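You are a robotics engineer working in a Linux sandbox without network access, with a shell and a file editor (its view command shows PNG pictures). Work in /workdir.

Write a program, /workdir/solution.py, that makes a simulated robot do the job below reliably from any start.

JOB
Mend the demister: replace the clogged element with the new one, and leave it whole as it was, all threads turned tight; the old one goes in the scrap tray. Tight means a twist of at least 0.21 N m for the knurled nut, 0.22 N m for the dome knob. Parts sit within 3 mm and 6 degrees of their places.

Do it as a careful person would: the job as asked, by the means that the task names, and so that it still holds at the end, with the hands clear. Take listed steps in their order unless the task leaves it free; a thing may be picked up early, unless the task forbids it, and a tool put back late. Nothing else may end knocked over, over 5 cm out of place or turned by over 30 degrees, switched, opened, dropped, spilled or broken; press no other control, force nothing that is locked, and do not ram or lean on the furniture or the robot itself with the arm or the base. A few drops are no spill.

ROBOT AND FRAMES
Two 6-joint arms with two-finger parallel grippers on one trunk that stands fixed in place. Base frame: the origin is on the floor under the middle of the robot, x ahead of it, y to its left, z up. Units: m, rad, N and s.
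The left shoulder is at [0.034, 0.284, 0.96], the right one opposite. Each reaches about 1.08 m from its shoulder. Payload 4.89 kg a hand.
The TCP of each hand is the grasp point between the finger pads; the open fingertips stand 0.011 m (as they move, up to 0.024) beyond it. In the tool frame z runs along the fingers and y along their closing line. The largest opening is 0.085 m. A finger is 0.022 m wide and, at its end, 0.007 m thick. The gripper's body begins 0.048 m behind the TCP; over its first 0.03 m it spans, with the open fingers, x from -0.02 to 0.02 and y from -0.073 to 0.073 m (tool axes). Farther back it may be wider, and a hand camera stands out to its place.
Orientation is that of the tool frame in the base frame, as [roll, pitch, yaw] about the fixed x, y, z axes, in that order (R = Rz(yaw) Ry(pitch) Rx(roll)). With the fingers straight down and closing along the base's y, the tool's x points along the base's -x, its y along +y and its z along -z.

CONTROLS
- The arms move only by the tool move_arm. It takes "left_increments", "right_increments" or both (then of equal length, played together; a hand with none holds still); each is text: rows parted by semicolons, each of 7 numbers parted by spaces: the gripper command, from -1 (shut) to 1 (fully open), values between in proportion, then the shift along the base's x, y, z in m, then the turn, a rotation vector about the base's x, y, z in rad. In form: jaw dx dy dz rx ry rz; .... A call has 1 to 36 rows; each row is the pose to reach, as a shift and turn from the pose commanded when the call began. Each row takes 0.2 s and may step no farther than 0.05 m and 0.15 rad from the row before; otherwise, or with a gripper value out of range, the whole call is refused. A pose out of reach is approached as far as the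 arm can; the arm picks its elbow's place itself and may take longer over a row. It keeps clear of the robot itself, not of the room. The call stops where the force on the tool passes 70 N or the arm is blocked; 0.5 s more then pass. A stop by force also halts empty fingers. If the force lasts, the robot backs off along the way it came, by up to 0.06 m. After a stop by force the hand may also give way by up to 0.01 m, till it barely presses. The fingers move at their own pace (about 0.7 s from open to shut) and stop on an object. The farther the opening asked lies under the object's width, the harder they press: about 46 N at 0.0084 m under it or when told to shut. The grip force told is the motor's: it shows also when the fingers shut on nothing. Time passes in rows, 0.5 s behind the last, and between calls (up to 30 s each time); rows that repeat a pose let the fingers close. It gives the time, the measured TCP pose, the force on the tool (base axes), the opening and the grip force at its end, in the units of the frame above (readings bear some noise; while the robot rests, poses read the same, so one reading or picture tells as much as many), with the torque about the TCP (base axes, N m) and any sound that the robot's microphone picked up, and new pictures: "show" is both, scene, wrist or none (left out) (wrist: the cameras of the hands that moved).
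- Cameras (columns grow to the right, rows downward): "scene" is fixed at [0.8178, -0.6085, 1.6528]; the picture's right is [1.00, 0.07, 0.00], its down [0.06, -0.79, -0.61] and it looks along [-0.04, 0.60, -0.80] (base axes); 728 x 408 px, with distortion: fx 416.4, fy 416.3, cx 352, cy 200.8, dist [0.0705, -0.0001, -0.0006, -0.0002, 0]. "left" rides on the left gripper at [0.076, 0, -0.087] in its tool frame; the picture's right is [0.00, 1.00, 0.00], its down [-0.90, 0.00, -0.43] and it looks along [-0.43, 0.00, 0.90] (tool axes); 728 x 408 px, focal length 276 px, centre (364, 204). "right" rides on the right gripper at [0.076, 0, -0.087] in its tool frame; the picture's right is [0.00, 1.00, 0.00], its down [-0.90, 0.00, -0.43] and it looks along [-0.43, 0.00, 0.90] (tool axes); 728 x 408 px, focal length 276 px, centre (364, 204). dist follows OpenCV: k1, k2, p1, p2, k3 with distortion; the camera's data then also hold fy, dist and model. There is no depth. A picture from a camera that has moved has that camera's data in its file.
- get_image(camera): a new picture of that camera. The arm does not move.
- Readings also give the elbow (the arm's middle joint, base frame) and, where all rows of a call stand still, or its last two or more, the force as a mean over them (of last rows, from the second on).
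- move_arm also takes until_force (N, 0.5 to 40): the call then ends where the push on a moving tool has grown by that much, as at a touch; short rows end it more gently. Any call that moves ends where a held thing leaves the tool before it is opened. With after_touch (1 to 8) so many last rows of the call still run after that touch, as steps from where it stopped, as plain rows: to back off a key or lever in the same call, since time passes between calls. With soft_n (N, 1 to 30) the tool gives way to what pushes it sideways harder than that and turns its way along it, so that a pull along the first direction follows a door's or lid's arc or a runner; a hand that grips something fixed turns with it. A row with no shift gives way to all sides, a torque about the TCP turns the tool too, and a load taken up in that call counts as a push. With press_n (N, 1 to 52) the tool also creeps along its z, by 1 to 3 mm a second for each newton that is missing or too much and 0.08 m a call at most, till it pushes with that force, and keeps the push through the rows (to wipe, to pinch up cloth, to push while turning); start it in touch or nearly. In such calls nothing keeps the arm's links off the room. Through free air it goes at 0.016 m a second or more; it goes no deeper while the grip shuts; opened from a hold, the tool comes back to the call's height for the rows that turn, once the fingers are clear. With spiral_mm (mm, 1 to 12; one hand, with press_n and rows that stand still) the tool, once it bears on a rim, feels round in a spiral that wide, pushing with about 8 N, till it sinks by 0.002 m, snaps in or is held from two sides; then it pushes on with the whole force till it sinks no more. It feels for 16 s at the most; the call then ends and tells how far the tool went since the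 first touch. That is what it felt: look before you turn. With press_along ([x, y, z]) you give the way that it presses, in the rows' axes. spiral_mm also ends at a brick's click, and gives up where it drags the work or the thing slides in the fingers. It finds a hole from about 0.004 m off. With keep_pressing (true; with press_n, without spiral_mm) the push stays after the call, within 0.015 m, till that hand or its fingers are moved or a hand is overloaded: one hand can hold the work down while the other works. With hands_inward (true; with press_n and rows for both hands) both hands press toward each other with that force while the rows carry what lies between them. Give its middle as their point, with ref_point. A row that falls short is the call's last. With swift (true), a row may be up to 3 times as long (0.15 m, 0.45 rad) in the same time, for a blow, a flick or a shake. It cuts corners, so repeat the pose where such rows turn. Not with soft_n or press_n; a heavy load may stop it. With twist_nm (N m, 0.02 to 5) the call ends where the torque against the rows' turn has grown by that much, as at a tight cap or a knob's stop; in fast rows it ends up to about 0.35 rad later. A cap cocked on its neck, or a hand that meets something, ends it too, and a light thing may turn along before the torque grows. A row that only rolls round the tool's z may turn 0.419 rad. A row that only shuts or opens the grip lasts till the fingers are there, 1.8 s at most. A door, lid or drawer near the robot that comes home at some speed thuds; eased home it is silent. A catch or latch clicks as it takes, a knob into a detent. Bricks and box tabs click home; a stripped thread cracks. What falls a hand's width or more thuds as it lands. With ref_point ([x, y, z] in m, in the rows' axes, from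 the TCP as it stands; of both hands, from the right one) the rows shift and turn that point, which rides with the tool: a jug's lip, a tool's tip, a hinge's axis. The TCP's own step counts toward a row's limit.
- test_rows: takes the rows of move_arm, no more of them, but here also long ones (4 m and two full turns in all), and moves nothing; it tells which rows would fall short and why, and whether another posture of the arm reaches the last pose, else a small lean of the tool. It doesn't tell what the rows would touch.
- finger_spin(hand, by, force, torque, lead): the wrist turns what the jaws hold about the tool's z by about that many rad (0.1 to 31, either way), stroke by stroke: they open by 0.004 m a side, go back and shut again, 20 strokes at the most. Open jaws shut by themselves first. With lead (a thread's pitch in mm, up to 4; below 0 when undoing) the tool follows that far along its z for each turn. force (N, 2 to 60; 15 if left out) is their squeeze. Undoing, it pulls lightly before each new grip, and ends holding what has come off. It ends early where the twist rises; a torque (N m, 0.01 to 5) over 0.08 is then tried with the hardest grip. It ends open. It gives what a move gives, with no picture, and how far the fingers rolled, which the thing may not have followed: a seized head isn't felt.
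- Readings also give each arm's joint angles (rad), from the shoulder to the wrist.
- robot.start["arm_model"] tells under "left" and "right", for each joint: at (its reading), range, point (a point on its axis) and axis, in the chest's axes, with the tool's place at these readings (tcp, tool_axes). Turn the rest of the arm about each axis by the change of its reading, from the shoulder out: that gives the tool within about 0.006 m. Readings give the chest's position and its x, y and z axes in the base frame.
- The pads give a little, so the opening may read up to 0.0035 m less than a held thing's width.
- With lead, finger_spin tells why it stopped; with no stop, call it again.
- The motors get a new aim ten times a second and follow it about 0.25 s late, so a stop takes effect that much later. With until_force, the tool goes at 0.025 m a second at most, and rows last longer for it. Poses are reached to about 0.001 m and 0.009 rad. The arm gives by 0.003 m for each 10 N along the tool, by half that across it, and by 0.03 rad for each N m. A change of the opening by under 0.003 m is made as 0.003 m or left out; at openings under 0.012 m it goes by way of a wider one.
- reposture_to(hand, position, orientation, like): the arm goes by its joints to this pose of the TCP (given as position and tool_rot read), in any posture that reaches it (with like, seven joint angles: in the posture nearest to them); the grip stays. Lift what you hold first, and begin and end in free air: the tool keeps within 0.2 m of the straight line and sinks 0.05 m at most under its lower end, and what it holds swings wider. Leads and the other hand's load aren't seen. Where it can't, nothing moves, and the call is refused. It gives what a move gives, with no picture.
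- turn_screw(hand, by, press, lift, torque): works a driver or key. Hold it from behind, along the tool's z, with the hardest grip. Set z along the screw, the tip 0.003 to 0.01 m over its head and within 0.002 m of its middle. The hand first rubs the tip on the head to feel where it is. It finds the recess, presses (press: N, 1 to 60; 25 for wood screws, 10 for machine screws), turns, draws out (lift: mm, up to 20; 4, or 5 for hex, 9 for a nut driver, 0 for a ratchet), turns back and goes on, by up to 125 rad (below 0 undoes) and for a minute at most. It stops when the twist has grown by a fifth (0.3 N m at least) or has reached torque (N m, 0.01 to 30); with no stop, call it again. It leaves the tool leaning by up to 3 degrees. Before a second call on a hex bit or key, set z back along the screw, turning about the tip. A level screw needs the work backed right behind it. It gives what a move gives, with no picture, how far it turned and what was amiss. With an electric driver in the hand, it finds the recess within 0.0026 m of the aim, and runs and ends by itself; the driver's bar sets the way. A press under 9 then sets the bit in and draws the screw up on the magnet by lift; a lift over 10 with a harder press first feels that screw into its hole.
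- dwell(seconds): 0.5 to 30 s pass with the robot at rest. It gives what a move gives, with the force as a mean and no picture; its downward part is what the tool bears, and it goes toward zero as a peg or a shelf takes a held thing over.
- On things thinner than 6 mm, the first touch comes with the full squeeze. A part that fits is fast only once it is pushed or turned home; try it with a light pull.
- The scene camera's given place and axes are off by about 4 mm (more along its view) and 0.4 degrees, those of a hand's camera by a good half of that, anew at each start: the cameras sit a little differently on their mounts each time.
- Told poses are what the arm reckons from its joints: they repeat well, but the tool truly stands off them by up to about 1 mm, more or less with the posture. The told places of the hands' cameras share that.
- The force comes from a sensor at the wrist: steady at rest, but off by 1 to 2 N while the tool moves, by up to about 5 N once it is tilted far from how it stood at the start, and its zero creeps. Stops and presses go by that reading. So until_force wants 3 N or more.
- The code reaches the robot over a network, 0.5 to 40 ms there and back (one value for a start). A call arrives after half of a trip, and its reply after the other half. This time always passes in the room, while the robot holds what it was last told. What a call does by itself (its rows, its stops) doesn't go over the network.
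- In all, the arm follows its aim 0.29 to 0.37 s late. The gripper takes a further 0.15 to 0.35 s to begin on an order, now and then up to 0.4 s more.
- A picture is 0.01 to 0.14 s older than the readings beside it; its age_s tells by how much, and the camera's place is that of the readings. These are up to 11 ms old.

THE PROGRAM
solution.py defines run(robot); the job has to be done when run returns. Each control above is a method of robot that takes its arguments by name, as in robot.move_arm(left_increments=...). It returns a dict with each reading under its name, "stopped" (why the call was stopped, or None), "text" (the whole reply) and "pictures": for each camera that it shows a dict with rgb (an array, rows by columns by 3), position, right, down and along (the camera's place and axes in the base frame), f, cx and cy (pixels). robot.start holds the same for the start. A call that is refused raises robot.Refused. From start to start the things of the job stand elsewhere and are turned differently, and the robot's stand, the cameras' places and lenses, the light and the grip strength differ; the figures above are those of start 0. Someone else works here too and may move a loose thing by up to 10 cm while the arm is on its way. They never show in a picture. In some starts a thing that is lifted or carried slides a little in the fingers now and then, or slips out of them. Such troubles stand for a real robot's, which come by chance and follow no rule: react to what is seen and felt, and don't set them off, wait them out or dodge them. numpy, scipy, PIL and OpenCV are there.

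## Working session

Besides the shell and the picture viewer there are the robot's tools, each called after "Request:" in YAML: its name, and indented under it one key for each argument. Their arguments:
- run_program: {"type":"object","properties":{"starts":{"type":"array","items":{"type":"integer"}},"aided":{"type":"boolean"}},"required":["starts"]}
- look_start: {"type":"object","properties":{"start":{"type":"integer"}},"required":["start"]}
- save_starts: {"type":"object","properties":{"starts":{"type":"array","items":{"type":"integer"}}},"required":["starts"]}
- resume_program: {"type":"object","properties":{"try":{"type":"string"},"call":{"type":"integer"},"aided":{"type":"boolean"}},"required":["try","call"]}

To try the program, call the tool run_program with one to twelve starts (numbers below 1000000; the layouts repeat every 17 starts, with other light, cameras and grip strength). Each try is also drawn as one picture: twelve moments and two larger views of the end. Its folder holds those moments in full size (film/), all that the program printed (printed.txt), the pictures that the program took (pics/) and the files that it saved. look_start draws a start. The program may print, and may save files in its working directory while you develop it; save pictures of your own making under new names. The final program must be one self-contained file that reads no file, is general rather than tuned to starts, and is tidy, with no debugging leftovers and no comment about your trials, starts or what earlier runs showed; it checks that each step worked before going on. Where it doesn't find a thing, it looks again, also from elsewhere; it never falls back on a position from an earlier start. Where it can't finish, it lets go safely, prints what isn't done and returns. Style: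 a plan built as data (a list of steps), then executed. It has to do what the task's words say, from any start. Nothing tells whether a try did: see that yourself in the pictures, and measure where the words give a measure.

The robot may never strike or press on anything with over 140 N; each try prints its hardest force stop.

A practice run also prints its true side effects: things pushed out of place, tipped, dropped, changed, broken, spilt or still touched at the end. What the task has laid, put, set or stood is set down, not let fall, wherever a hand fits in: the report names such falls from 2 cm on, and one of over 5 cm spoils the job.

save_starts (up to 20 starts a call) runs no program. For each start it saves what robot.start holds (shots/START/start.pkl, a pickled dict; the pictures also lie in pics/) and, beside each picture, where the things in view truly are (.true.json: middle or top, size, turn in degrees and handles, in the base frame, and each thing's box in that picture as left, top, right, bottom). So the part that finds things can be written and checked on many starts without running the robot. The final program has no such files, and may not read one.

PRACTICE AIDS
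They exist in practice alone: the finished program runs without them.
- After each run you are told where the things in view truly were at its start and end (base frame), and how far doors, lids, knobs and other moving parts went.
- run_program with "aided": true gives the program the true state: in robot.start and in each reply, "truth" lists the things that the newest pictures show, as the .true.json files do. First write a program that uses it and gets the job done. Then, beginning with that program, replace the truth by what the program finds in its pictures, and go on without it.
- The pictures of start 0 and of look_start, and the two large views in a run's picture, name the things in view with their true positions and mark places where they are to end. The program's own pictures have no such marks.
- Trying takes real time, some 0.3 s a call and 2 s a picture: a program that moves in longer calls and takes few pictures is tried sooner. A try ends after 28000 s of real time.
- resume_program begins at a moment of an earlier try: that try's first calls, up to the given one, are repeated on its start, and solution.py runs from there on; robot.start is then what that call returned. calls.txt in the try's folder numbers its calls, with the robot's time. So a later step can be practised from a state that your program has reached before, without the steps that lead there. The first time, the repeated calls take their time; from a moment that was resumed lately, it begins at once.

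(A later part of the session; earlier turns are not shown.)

View /workdir/pics/m.png

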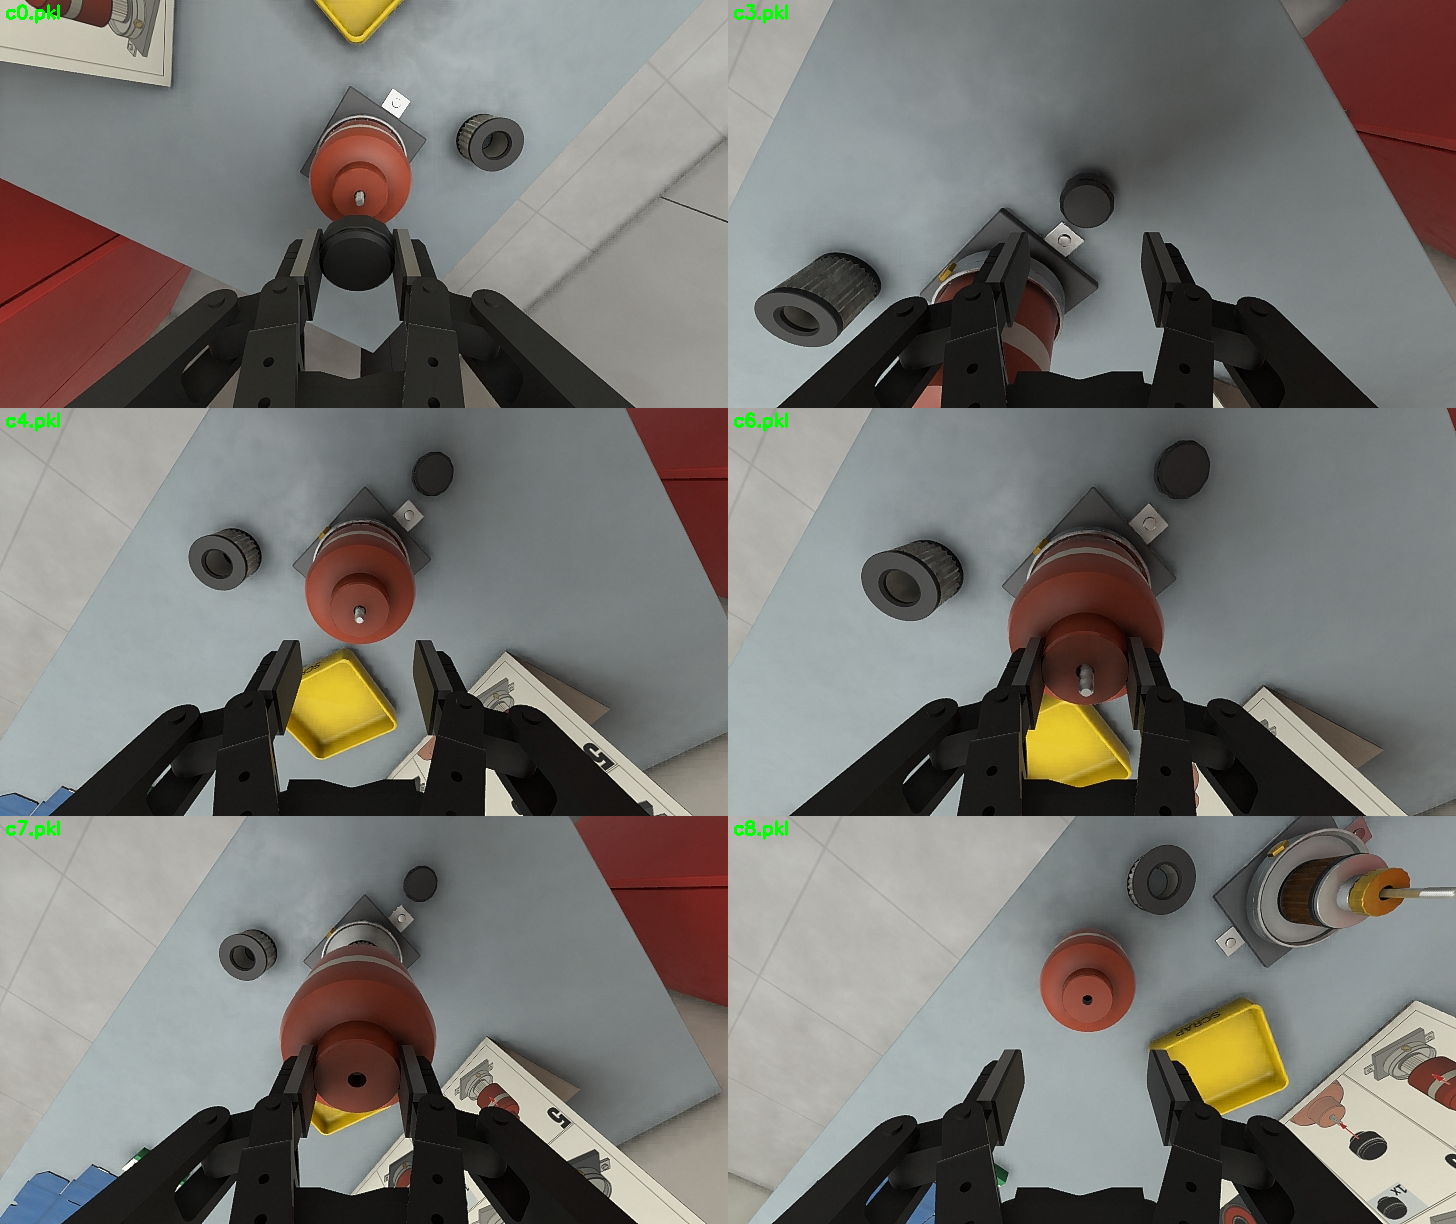

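View /workdir/pics/m2.png

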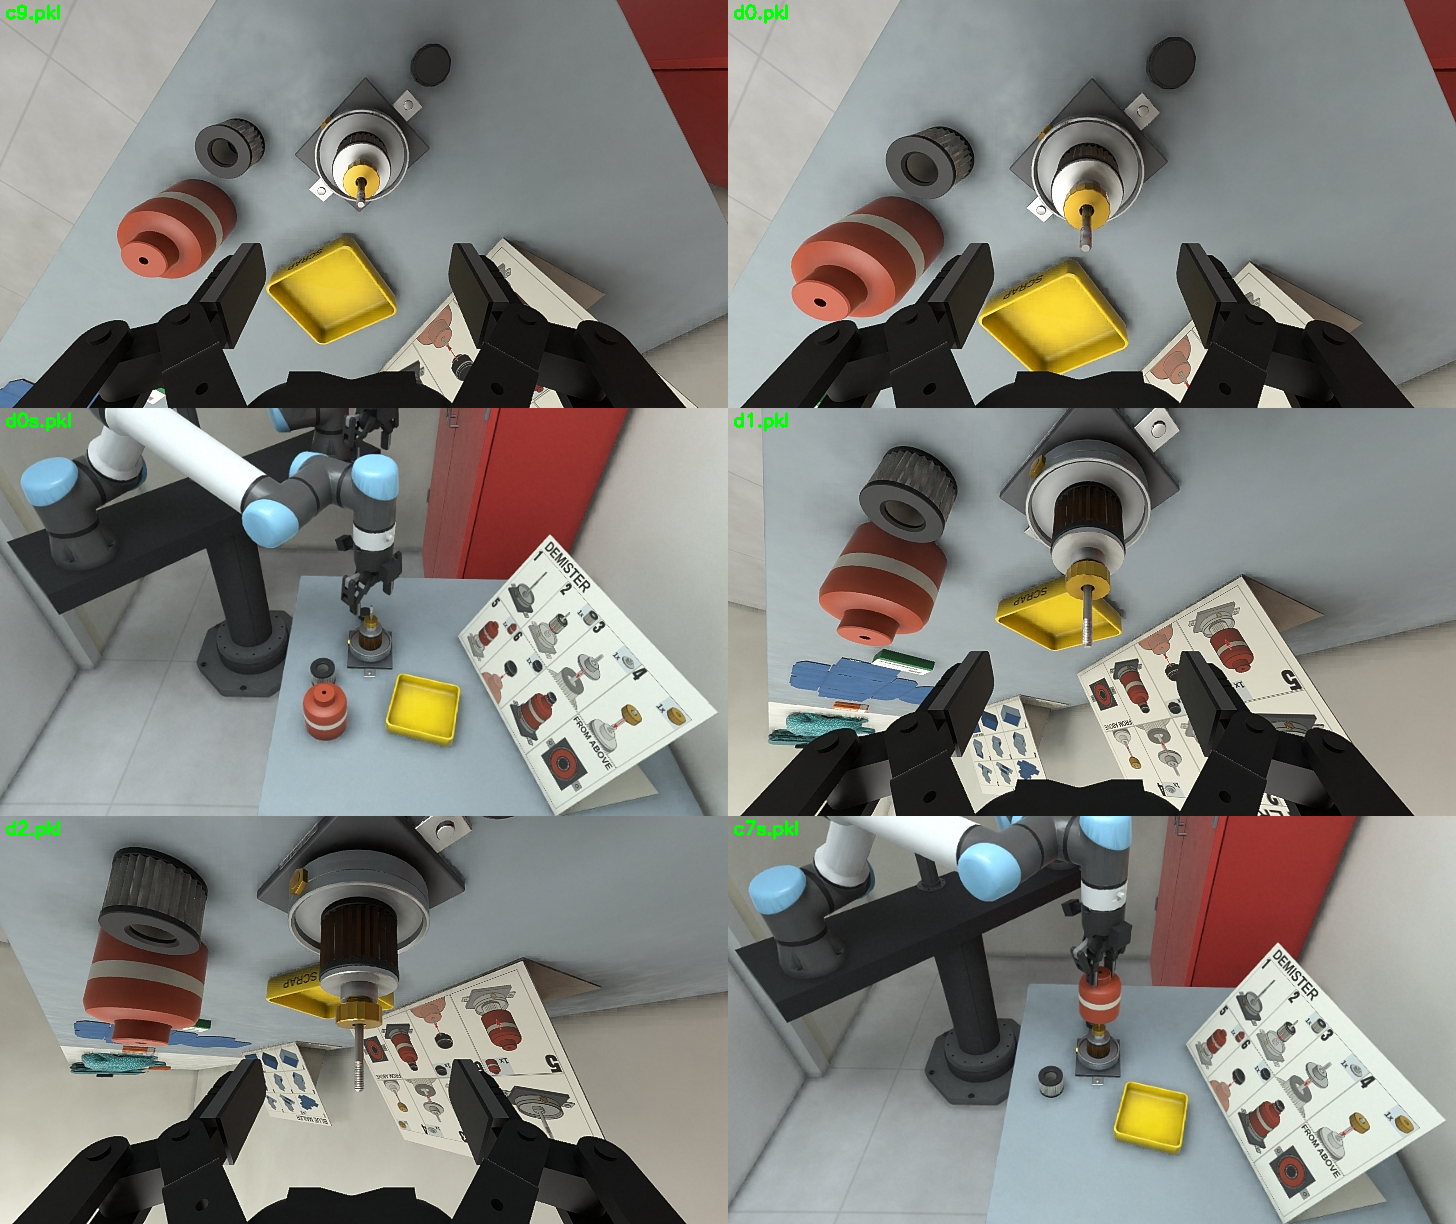

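```bash
cd /workdir; cat > dev/view.py <<'EOF'
import sys,cv2,numpy as np,pickle
np.set_printoptions(precision=4,suppress=True)
def load(f):
    r=pickle.load(open(f,'rb')); return list(r['pictures'].values())[0]
def proj(c,P):
    P=np.asarray(P,float)-c['position']; z=P@c['along']
    return np.stack([c['cx']+c['f']*(P@c['right'])/z, c['cy']+c.get('fy',c['f'])*(P@c['down'])/z],-1)
def ray(c,u,v):
    d=c['along']+c['right']*(u-c['cx'])/c['f']+c['down']*(v-c['cy'])/c['f']; return d/np.linalg.norm(d)
def circ(x,y,z,r,n=90):
    a=np.linspace(0,2*np.pi,n); return np.stack([x+r*np.cos(a),y+r*np.sin(a),0*a+z],1)
def crop(c,box,k,circles=(),gamma=0.7):
    l,t,r,b=box
    im=c['rgb'][t:b,l:r,::-1]
    im=(255*(im/255.)**gamma).astype(np.uint8)
    im=cv2.resize(im,None,fx=k,fy=k,interpolation=cv2.INTER_CUBIC)
    for C in circles:
        uv=(proj(c,circ(*C))-[l,t])*k
        for p in uv: cv2.circle(im,(int(p[0]),int(p[1])),1,(0,255,0),-1)
    return im
EOF
python3 -c "
import sys; sys.path.insert(0,'dev')
from view import *
R='runs/004_start2/'
a=crop(load(R+'d2.pkl'),(270,10,450,290),4)
b=crop(load(R+'d1.pkl'),(270,0,450,280),4)
cv2.imwrite('pics/m.png',np.hstack([a,b]))
a=crop(load(R+'c8.pkl'),(470,0,728,160),5)
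cv2.imwrite('pics/m2.png',a)
"
```

```text
(no output)
```

View /workdir/pics/m.png

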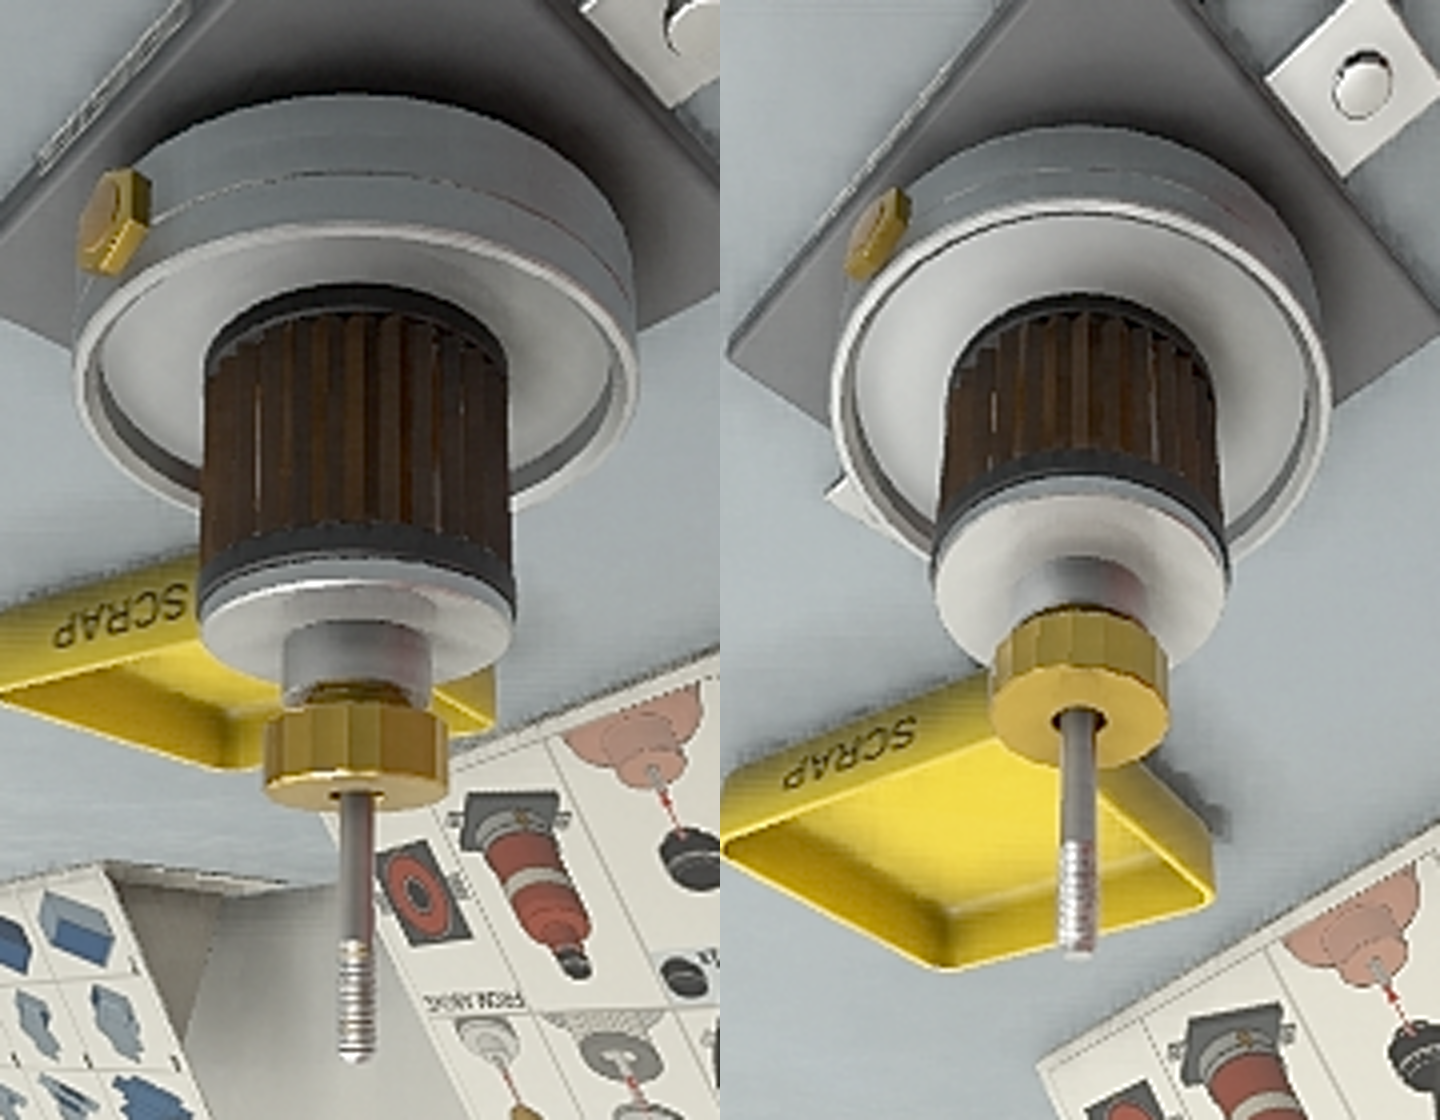

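View /workdir/pics/m2.png

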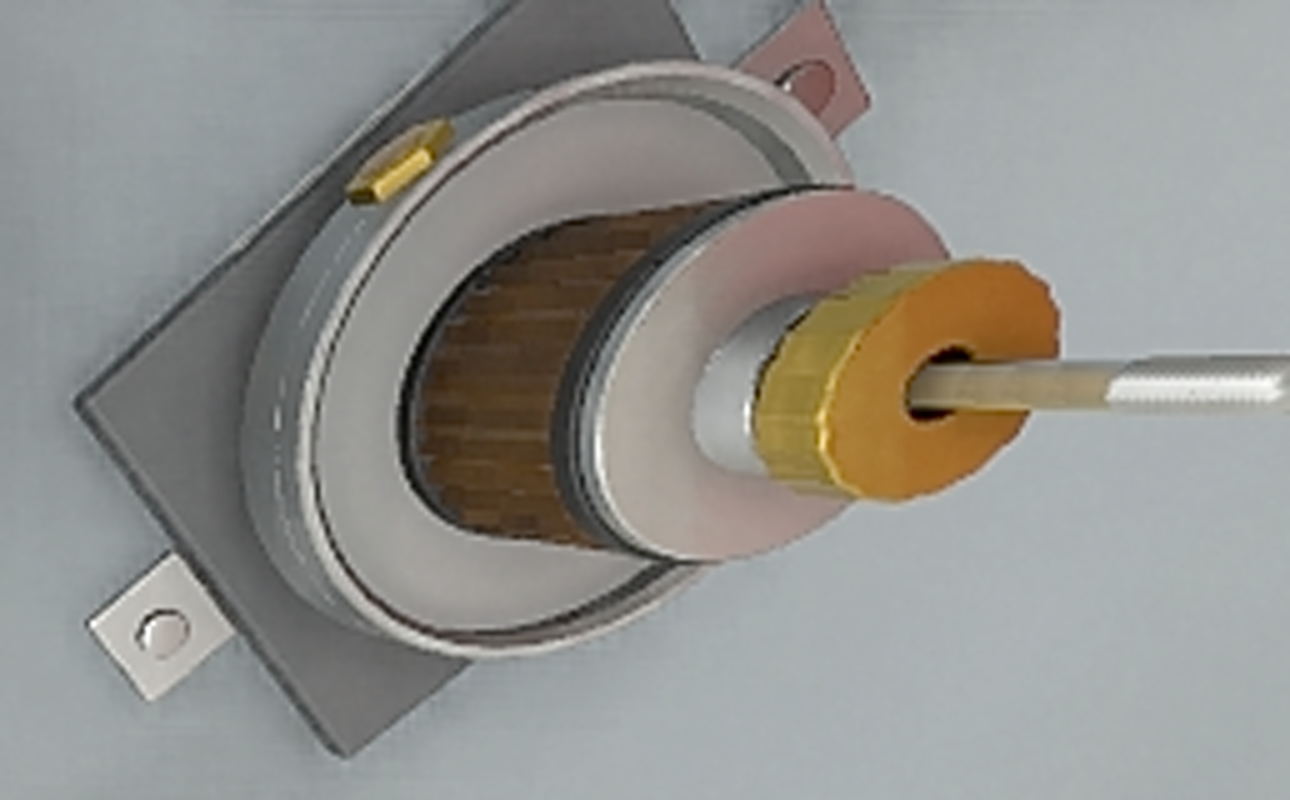

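```bash
cd /workdir; python3 -c "
import sys; sys.path.insert(0,'dev')
from view import *
R='runs/004_start2/'
c=load(R+'d2.pkl'); print(c['position'],c['along'])
ax=np.array([0.7637,-0.085])
def at(c,u,v,r=0):
    d=ray(c,u,v); t=(ax[0]-r-c['position'][0])/d[0]; return c['position']+t*d
f=lambda x,y:(270+x/4,10+y/4)
for n,p,r in [('studtop',(357,1060),0.0),('thread',(357,940),0.003),('nut top near',(357,768),0.0145),('nut knurl low',(357,700),0.0145),('hub top near',(357,680),0.012),('hub low',(357,620),0.012),('plate top',(357,582),0.025),('plate low',(357,560),0.025),('cap low',(357,522),0.026),('el cap',(357,312),0.026),('el foot',(357,283),0.026),('rim',(357,228),0.047),('cup low',(357,93),0.048)]:
    print(n,at(c,*f(*p),r))
for n,a,b,y in [('stud',340,374,860),('stud',338,374,1000),('nut',263,449,780),('hub',282,432,650),('plate',200,515,625),('rim',72,638,365),('collar',300,410,700)]:
    print(n,(at(c,*f(b,y))-at(c,*f(a,y)))[1], (at(c,*f(b,y))+at(c,*f(a,y)))/2)
c=load(R+'d1.pkl')
f=lambda x,y:(270+(x-720)/4,0+y/4)
print(at(c,*f(1077,950)))
for n,a,b,y in [('nuthole',1052,1106,720),('stud',1061,1096,790),('nut',993,1171,710)]:
    print(n,(at(c,*f(b,y))-at(c,*f(a,y)))[1], (at(c,*f(b,y))+at(c,*f(a,y)))/2)
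a=crop(load(R+'c7.pkl'),(270,100,450,310),4)
b=crop(load(R+'c0.pkl'),(270,100,450,310),4)
cv2.imwrite('pics/m.png',np.hstack([a,b]))
"
```

```text
[ 0.6006 -0.0848  0.8732] [ 0.9744 -0.0024 -0.2249]
studtop [ 0.7637 -0.0881  0.8773]
thread [ 0.7607 -0.0881  0.8605]
nut top near [ 0.7492 -0.0878  0.8377]
nut knurl low [ 0.7492 -0.0878  0.8279]
hub top near [ 0.7517 -0.0878  0.8242]
hub low [ 0.7517 -0.0878  0.815 ]
plate top [ 0.7387 -0.0875  0.8146]
plate low [ 0.7387 -0.0875  0.8115]
cap low [ 0.7377 -0.0875  0.8064]
el cap [ 0.7377 -0.0875  0.7743]
el foot [ 0.7377 -0.0875  0.7696]
rim [ 0.7167 -0.087   0.7778]
cup low [ 0.7157 -0.087   0.759 ]
stud 0.005070323740332602 [ 0.7637 -0.0881  0.8484]
stud 0.005218397926001067 [ 0.7637 -0.0883  0.8689]
nut 0.028201737200652 [ 0.7637 -0.0882  0.8362]
hub 0.023378529305591852 [ 0.7637 -0.0881  0.8154]
plate 0.04935992423725839 [ 0.7637 -0.088   0.8113]
rim 0.09397160142495128 [ 0.7637 -0.0884  0.7655]
collar 0.01696224234148369 [ 0.7637 -0.0884  0.8235]
[ 0.7637 -0.0885  0.8778]
nuthole 0.008338937175106656 [ 0.7637 -0.0884  0.8395]
stud 0.005204063424868413 [ 0.7637 -0.0884  0.8521]
nut 0.027639894831514675 [ 0.7637 -0.088   0.8376]
```

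View /workdir/pics/m.png

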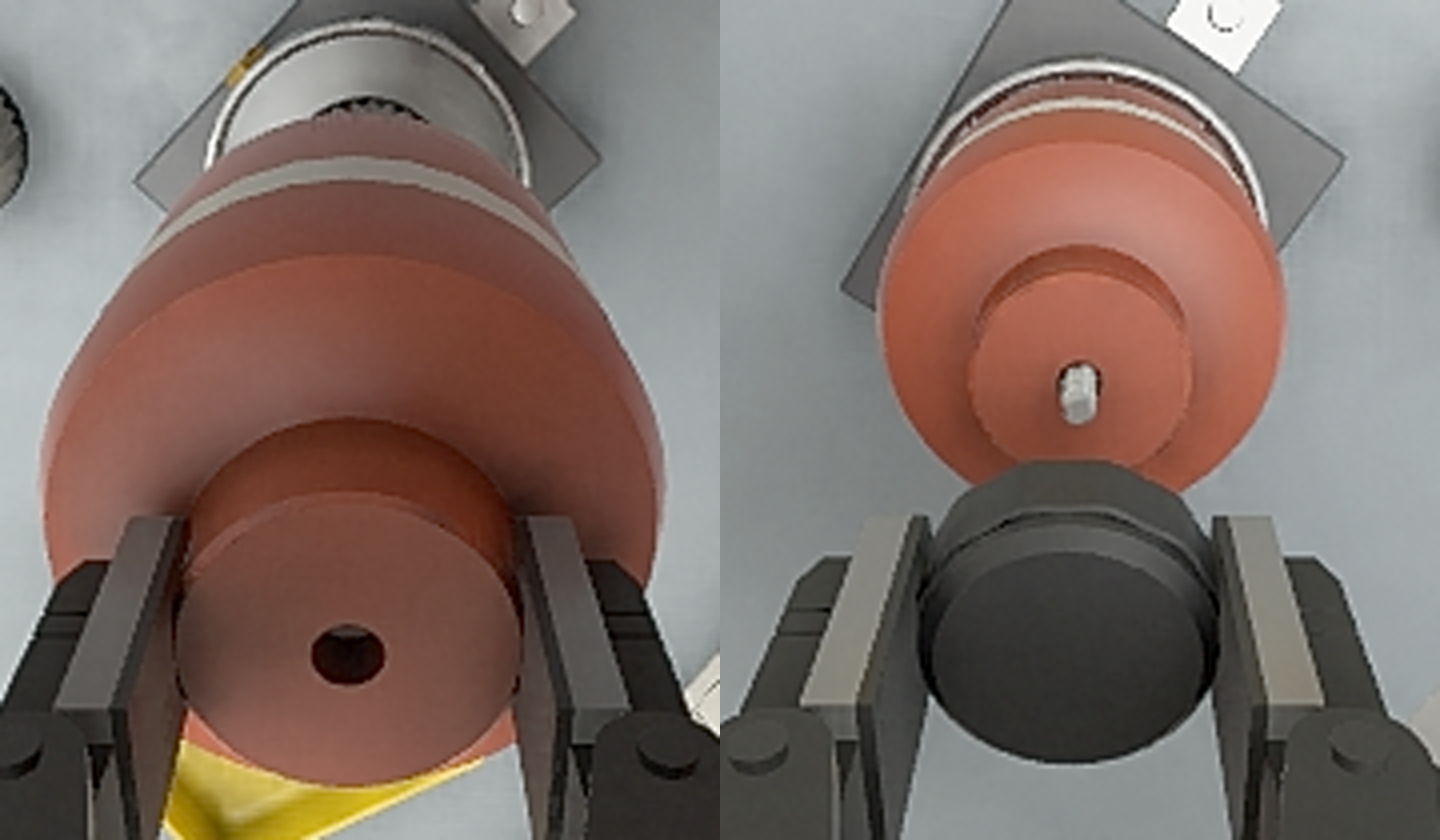

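```bash
cd /workdir; cat > dev/base.py <<'EOF'
import numpy as np, cv2, pickle, json, time
from scipy.spatial.transform import Rotation as Rot
np.set_printoptions(precision=4, suppress=True, linewidth=200)
DOWN = np.diag([-1.0, 1.0, -1.0])
def Rz(a): return Rot.from_euler('z', a).as_matrix()
def tool(yaw=0.0, lean=0.0):
    return Rz(yaw) @ Rot.from_euler('y', -lean).as_matrix() @ DOWN
class H:
    def __init__(s, robot, side='right', jaw=1.0):
        s.r=robot; s.side=side; s.last=robot.start; s.jaw=jaw; s.n=0; s.sync(); s.t0=time.time()
    def sync(s): s.cp=s.p; s.cR=s.R
    @property
    def p(s): return np.array(s.last[s.side+'_position'])
    @property
    def R(s): return Rot.from_euler('xyz', s.last[s.side+'_tool_rot']).as_matrix()
    @property
    def w(s): return s.last[s.side+'_gripper_width']
    @property
    def F(s): return np.array(s.last[s.side+'_wrist_force'])
    @property
    def T(s): return np.array(s.last[s.side+'_torque'])
    @property
    def q6(s): return s.last[s.side+'_joint angles'][6]
    def note(s, tag):
        l=s.last; k=s.side
        print(tag, 'rt %.0f'%(time.time()-s.t0),'t',l['time_s'], 'p',l[k+'_position'],'err',(s.p-s.cp)*1000, 'rpy',l[k+'_tool_rot'],'q6',s.q6, 'F',l[k+'_wrist_force'], 'T',l[k+'_torque'], 'w',l[k+'_gripper_width'], 'g',l[k+'_finger_force'], flush=True)
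        extra=[x for x in l['text'].split('\n') if not x.startswith(('left_','right_','time_s','chest','right joints'))]
        if extra: print('      TEXT', extra)
    def rows(s, rows, **kw):
        txt='; '.join(' '.join('%.5f'%v for v in r) for r in rows)
        s.last=s.r.move_arm(**{s.side+'_increments':txt}, **kw)
        if s.last['stopped'] or 'press_n' in kw or 'soft_n' in kw: s.sync()
        else:
            s.cp=s.cp+rows[-1][1:4]; s.cR=Rot.from_rotvec(rows[-1][4:7]).as_matrix()@s.cR
        return s.last
    def go(s, p=None, R=None, jaw=None, step=0.04, hold=0, **kw):
        if jaw is not None: s.jaw=jaw
        d=np.zeros(3) if p is None else np.asarray(p,float)-s.cp
        rv=np.zeros(3) if R is None else Rot.from_matrix(R@s.cR.T).as_rotvec()
        n=max(1,int(np.ceil(max(np.linalg.norm(d)/step, np.linalg.norm(rv)/0.13))))
        n=min(n,36-hold)
        rows=[[s.jaw,*(d*i/n),*(rv*i/n)] for i in range(1,n+1)]
        rows+= [rows[-1]]*hold
        return s.rows(rows, **kw)
    def roll(s, a, dz=0.0, rate=0.4, hold=0, **kw):
        n=int(np.ceil(abs(a)/rate)); ax=s.cR[:,2]
        rows=[[s.jaw,*(ax*dz*i/n),*(ax*a*i/n)] for i in range(1,n+1)]
        rows+= [rows[-1]]*hold
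        return s.rows(rows, **kw)
    def grip(s, width):
        s.jaw=float(np.clip(width/0.085*2-1,-1,1))
        return s.rows([[s.jaw,0,0,0,0,0,0]])
    def pic(s, name, cam=None):
        cam=cam or s.side
        r=s.r.get_image(camera=cam)
        r['p']=s.p; r['R']=s.R; r['w']=s.w
        pickle.dump(r, open(name+'.pkl','wb'))
        return r
    def truth(s, r=None):
        r=r or s.last
        return {t['name']:t for t in r.get('truth',[])}
    def spin(s, **kw):
        s.last=s.r.finger_spin(hand=s.side, **kw); s.sync(); return s.last
    def dwell(s,t=0.5):
        s.last=s.r.dwell(seconds=t); return s.last
def show(h,name,what=(),cam=None):
    r=h.pic(name,cam)
    for n,t in h.truth(r).items():
        if n in what: print('    ',n,t.get('centre'),t.get('yaw'),t.get('tilt'),t.get('foot_top_z'))
EOF
cat > dev/e2.py <<'EOF'
def run(robot):
    h=H(robot,jaw=-1)
    k=np.array([0.7637,-0.0848])
    h.go(h.p+[0,0,0.05],step=0.02)
    h.go([0.62,-0.03,0.96],tool(0))
    h.go([0.62,-0.03,0.78]); h.note('low')
    h.go([0.62,-0.03,0.755],until_force=4,step=0.004); h.note('touch')
    h.grip(0.055)
    h.go(h.p+[0,0,0.17],hold=2); h.note('up'); h.dwell(); h.note('dwell'); h.sync()
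    h.go([k[0],k[1],0.92],tool(0))
    h.go([k[0],k[1],0.874],tool(0),step=0.02,hold=1); h.note('at neck')
    h.grip(0.0); h.note('grip')
    h.go(h.cp+[0,0,0.125],step=0.02)
    h.go([0.86,-0.30,1.0])
    h.go([0.86,-0.30,0.855]); h.note('low')
    h.go([0.86,-0.30,0.835],until_force=4,step=0.004); h.note('touch')
    h.grip(0.055)
    h.go(h.p+[0,0,0.09],hold=3); h.sync()
    h.go([k[0],k[1],0.93],tool(0),jaw=0.0,hold=2); h.note('above nut')
    h.roll(2.9-h.q6); h.note('rolled')
    h.go([k[0],k[1],0.853],step=0.02,hold=1); h.note('at nut')
    show(h,'n0')
    for i in range(12):
        h.grip(0.0); h.note('grip')
        tot=0
        if i==0:
            for j in range(8):
                h.roll(-0.04,rate=0.02); h.note('  break'); tot+=0.04
        a=5.8-tot
        h.roll(-a,-0.001*a/6.283,hold=1); h.note('stroke %d'%i)
        z=h.cp[2]
        h.go(h.cp+[0,0,0.002],step=0.002,hold=2); h.note('pull')
        show(h,'n%d'%(i+1),['knurled nut'])
        if h.F[2]>-2.5: break
        h.go(h.cp-[0,0,0.002])
        h.grip(0.04); h.note('open')
        h.roll(5.8); h.note('back')
    h.go(h.cp+[0,0,0.07],step=0.01); h.note('nut off')
    show(h,'p0',['knurled nut'])
    h.roll(-0.26-h.q6,hold=1); show(h,'p1',['knurled nut'])
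    h.go([0.66,0.04,0.93],tool(0))
    h.go([0.66,0.04,0.775]); h.note('low')
    h.go([0.66,0.04,0.755],until_force=4,step=0.004); h.note('touch')
    h.grip(0.045); show(h,'p2',['knurled nut'])
    h.go(h.p+[0,0,0.05],hold=1); show(h,'p3',['knurled nut'])
    h.go(h.cp+[0,0,0.11],hold=2); h.sync()
    h.go([k[0],k[1],0.93],tool(0),jaw=0.0,hold=1); show(h,'p4')
    h.go([k[0]-0.05,k[1],0.88],tool(0,0.9),hold=1); show(h,'p5')
    h.go([k[0],k[1],0.93],tool(0))
    h.go([k[0],k[1],0.841],step=0.02,hold=1); h.note('at plate')
    h.grip(0.0); h.note('grip'); show(h,'p6',['clamp plate'])
    h.go(h.cp+[0,0,0.085],step=0.01); h.note('plate off'); show(h,'p7',['clamp plate'])
    show(h,'p7s',cam='scene')
    h.go([0.74,0.06,0.93],tool(0))
    h.go([0.74,0.06,0.78]); h.note('low')
    h.go([0.74,0.06,0.755],until_force=4,step=0.004); h.note('touch')
    h.grip(0.045); show(h,'p8',['clamp plate'])
    h.go(h.p+[0,0,0.05],hold=1); show(h,'p9',['clamp plate'])
    h.go(h.cp+[0,0,0.11],hold=2); h.sync()
    h.go([k[0],k[1],0.93],tool(0),jaw=1.0,hold=1); show(h,'q0')
    h.go([k[0]-0.05,k[1],0.88],tool(0,0.9),hold=1); show(h,'q1')
    h.go([k[0]-0.05,k[1],0.95],tool(0,0),hold=1)
    h.roll(-np.pi,hold=1); h.note('flipped')
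    R=tool(np.pi+0.45,-0.6)
    h.go([k[0]-0.05,k[1]-0.025,0.88],R,hold=1); h.note('leaning'); show(h,'q2'); show(h,'q2s',cam='scene')
    P=np.array([k[0],k[1],0.80])
    h.go(P-0.05*R[:,2],hold=1); show(h,'q3')
    h.go(P,step=0.005,until_force=6); h.note('at element'); show(h,'q4'); show(h,'q4s',cam='scene')
    h.grip(0.0); h.note('grip'); show(h,'q5',['clogged element'])
    h.go(h.cp+[0,0,0.05],step=0.01,until_force=10); h.note('lift'); show(h,'q6',['clogged element'])
    h.go(h.cp+[0,0,0.08],step=0.02); h.note('lift'); show(h,'q7',['clogged element'])
    h.go(h.cp+[-0.05,-0.025,0.0],hold=1); show(h,'q8',['clogged element']); show(h,'q8s',cam='scene')
EOF
cat dev/base.py dev/e2.py > solution.py
```

```text
(no output)
```

Request:
resume_program:
  try: "003_start2"
  call: 17
  aided: true

```text
start 2: the program ran to its end; ended at 434 s after 128 calls; force stops 2, the hardest at 70 N; side effects: none; picture: runs/005_start2/film.png
truly, at the start (base frame, m): element middle [0.755, -0.217, 0.762], turned 129.0 degrees; filter dome middle [0.764, -0.085, 0.818], turned -45.0 degrees; dome knob middle [0.764, -0.085, 0.878], turned -45.0 degrees; scrap tray top [0.955, -0.123, 0.744], turned -59.0 degrees; fire hose cabinet right door middle [0.533, 0.526, 1.1], turned to 0.0 degrees (shut 0.0, open 100.0)
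truly, at the end (base frame, m): element middle [0.755, -0.217, 0.762], turned 129.0 degrees; clamp plate middle [0.74, 0.06, 0.747], turned -45.0 degrees; filter dome middle [0.86, -0.3, 0.79], turned -45.0 degrees; knurled nut middle [0.661, 0.04, 0.747], turned -74.0 degrees; dome knob middle [0.62, -0.031, 0.75], turned -44.0 degrees; clogged element middle [0.764, -0.085, 0.79], turned -45.0 degrees; scrap tray top [0.955, -0.123, 0.744], turned -59.0 degrees; scrap tray middle [0.955, -0.123, 0.755], turned -59.0 degrees; demister leaflet middle [1.105, 0.072, 0.873], turned -30.0 degrees; fire hose cabinet right door middle [0.533, 0.526, 1.1], turned to 0.0 degrees (shut 0.0, open 100.0)
truly, parts that move: fire hose cabinet right door turns from 0 (shut) to 100 (open) degrees: 0 at the start, 0 to 0 on the way, 0 at the end; blue mailer left inner wall turns from 90 (shut) to 0 (open) degrees: 0 at the start, 0 to 0 on the way, 0 at the end
.6, 0.1] T [-0.1, 0.13, -0.02] w 0.024 g 34.2
     clamp plate [0.763, -0.085, 0.904] -45.0 0 [0.897, 0.911]
low rt 234 t 408.2 p [0.7402, 0.0604, 0.7801] err [0.2 0.4 0.1] rpy [-3.14, 0.0, 3.136] q6 0.459 F [0.6, 0.5, 0.2] T [-0.07, 0.09, -0.01] w 0.024 g 34.5
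touch rt 237 t 409.9 p [0.7402, 0.0601, 0.7688] err [0. 0. 0.] rpy [-3.14, 0.0, 3.136] q6 0.459 F [0.4, 0.4, 1.5] T [-0.08, 0.08, 0.0] w 0.024 g 34.7
      TEXT ["stopped in row 6 (right hand): the force on the tool changed by as much as was asked; the commanded pose now lies on the row's line, as far along as the tool got"]
     clamp plate [0.74, 0.06, 0.747] -45.0 0 [0.74, 0.754]
     clamp plate [0.74, 0.06, 0.747] -45.0 0 [0.74, 0.754]
flipped rt 253 t 422.9 p [0.7134, -0.0845, 0.9499] err [-0.3  0.3 -0.1] rpy [3.14, 0.002, 0.009] q6 -2.859 F [0.4, 0.2, 0.3] T [-0.04, 0.07, -0.01] w 0.0848 g 0.1
leaning rt 254 t 424.2 p [0.7134, -0.0956, 0.9178] err [-0.3 14.2 37.8] rpy [-3.107, -0.274, 0.187] q6 -3.06 F [1.6, 0.9, 0.2] T [-0.15, 0.21, -0.02] w 0.0848 g 0.1
      TEXT ['right hand out of reach, approached as far as the arm can: row 3 (row 3: joint 6 at its end (1 is at the shoulder); short by 0.004 m and 0.035 rad)']
at element rt 261 t 428.5 p [0.7632, -0.0699, 0.8379] err [-0.5 14.9 37.9] rpy [-3.107, -0.272, 0.187] q6 -3.044 F [1.5, 0.9, -0.1] T [-0.14, 0.2, -0.02] w 0.0848 g 0.0
grip rt 265 t 430.6 p [0.7661, -0.0842, 0.8387] err [ 2.4  0.6 38.7] rpy [-3.14, -0.273, 0.188] q6 -3.054 F [3.9, -35.2, 3.8] T [-0.77, 0.18, 0.03] w 0.0076 g 34.9
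     clogged element [0.764, -0.085, 0.79] -45.0 0 [0.768, 0.812]
lift rt 267 t 431.8 p [0.7661, -0.0842, 0.8387] err [0. 0. 0.] rpy [-3.141, -0.273, 0.19] q6 -3.056 F [3.2, -0.7, 0.9] T [-0.31, 0.22, -0.05] w 0.0076 g 34.6
      TEXT ["stopped in row 2 (right hand): the force on the tool changed by as much as was asked; the commanded pose now lies on the row's line, as far along as the tool got"]
     clogged element [0.764, -0.085, 0.79] -45.0 0 [0.768, 0.812]
lift rt 270 t 433.2 p [0.7653, -0.0841, 0.8432] err [0. 0. 0.] rpy [3.134, -0.262, 0.19] q6 -3.053 F [6.0, 0.8, -6.5] T [0.24, 0.0, 0.03] w 0.0076 g 35.1
      TEXT ['stops so far: 1, the hardest at 70 N', 'stopped in row 4 (right hand): the force on the tool passed its limit at 70 N (the readings are from after the stop); the commanded pose is now the measured one']
     clogged element [0.764, -0.085, 0.79] -45.0 0 [0.768, 0.812]
     clogged element [0.764, -0.085, 0.79] -45.0 0 [0.768, 0.812]
```

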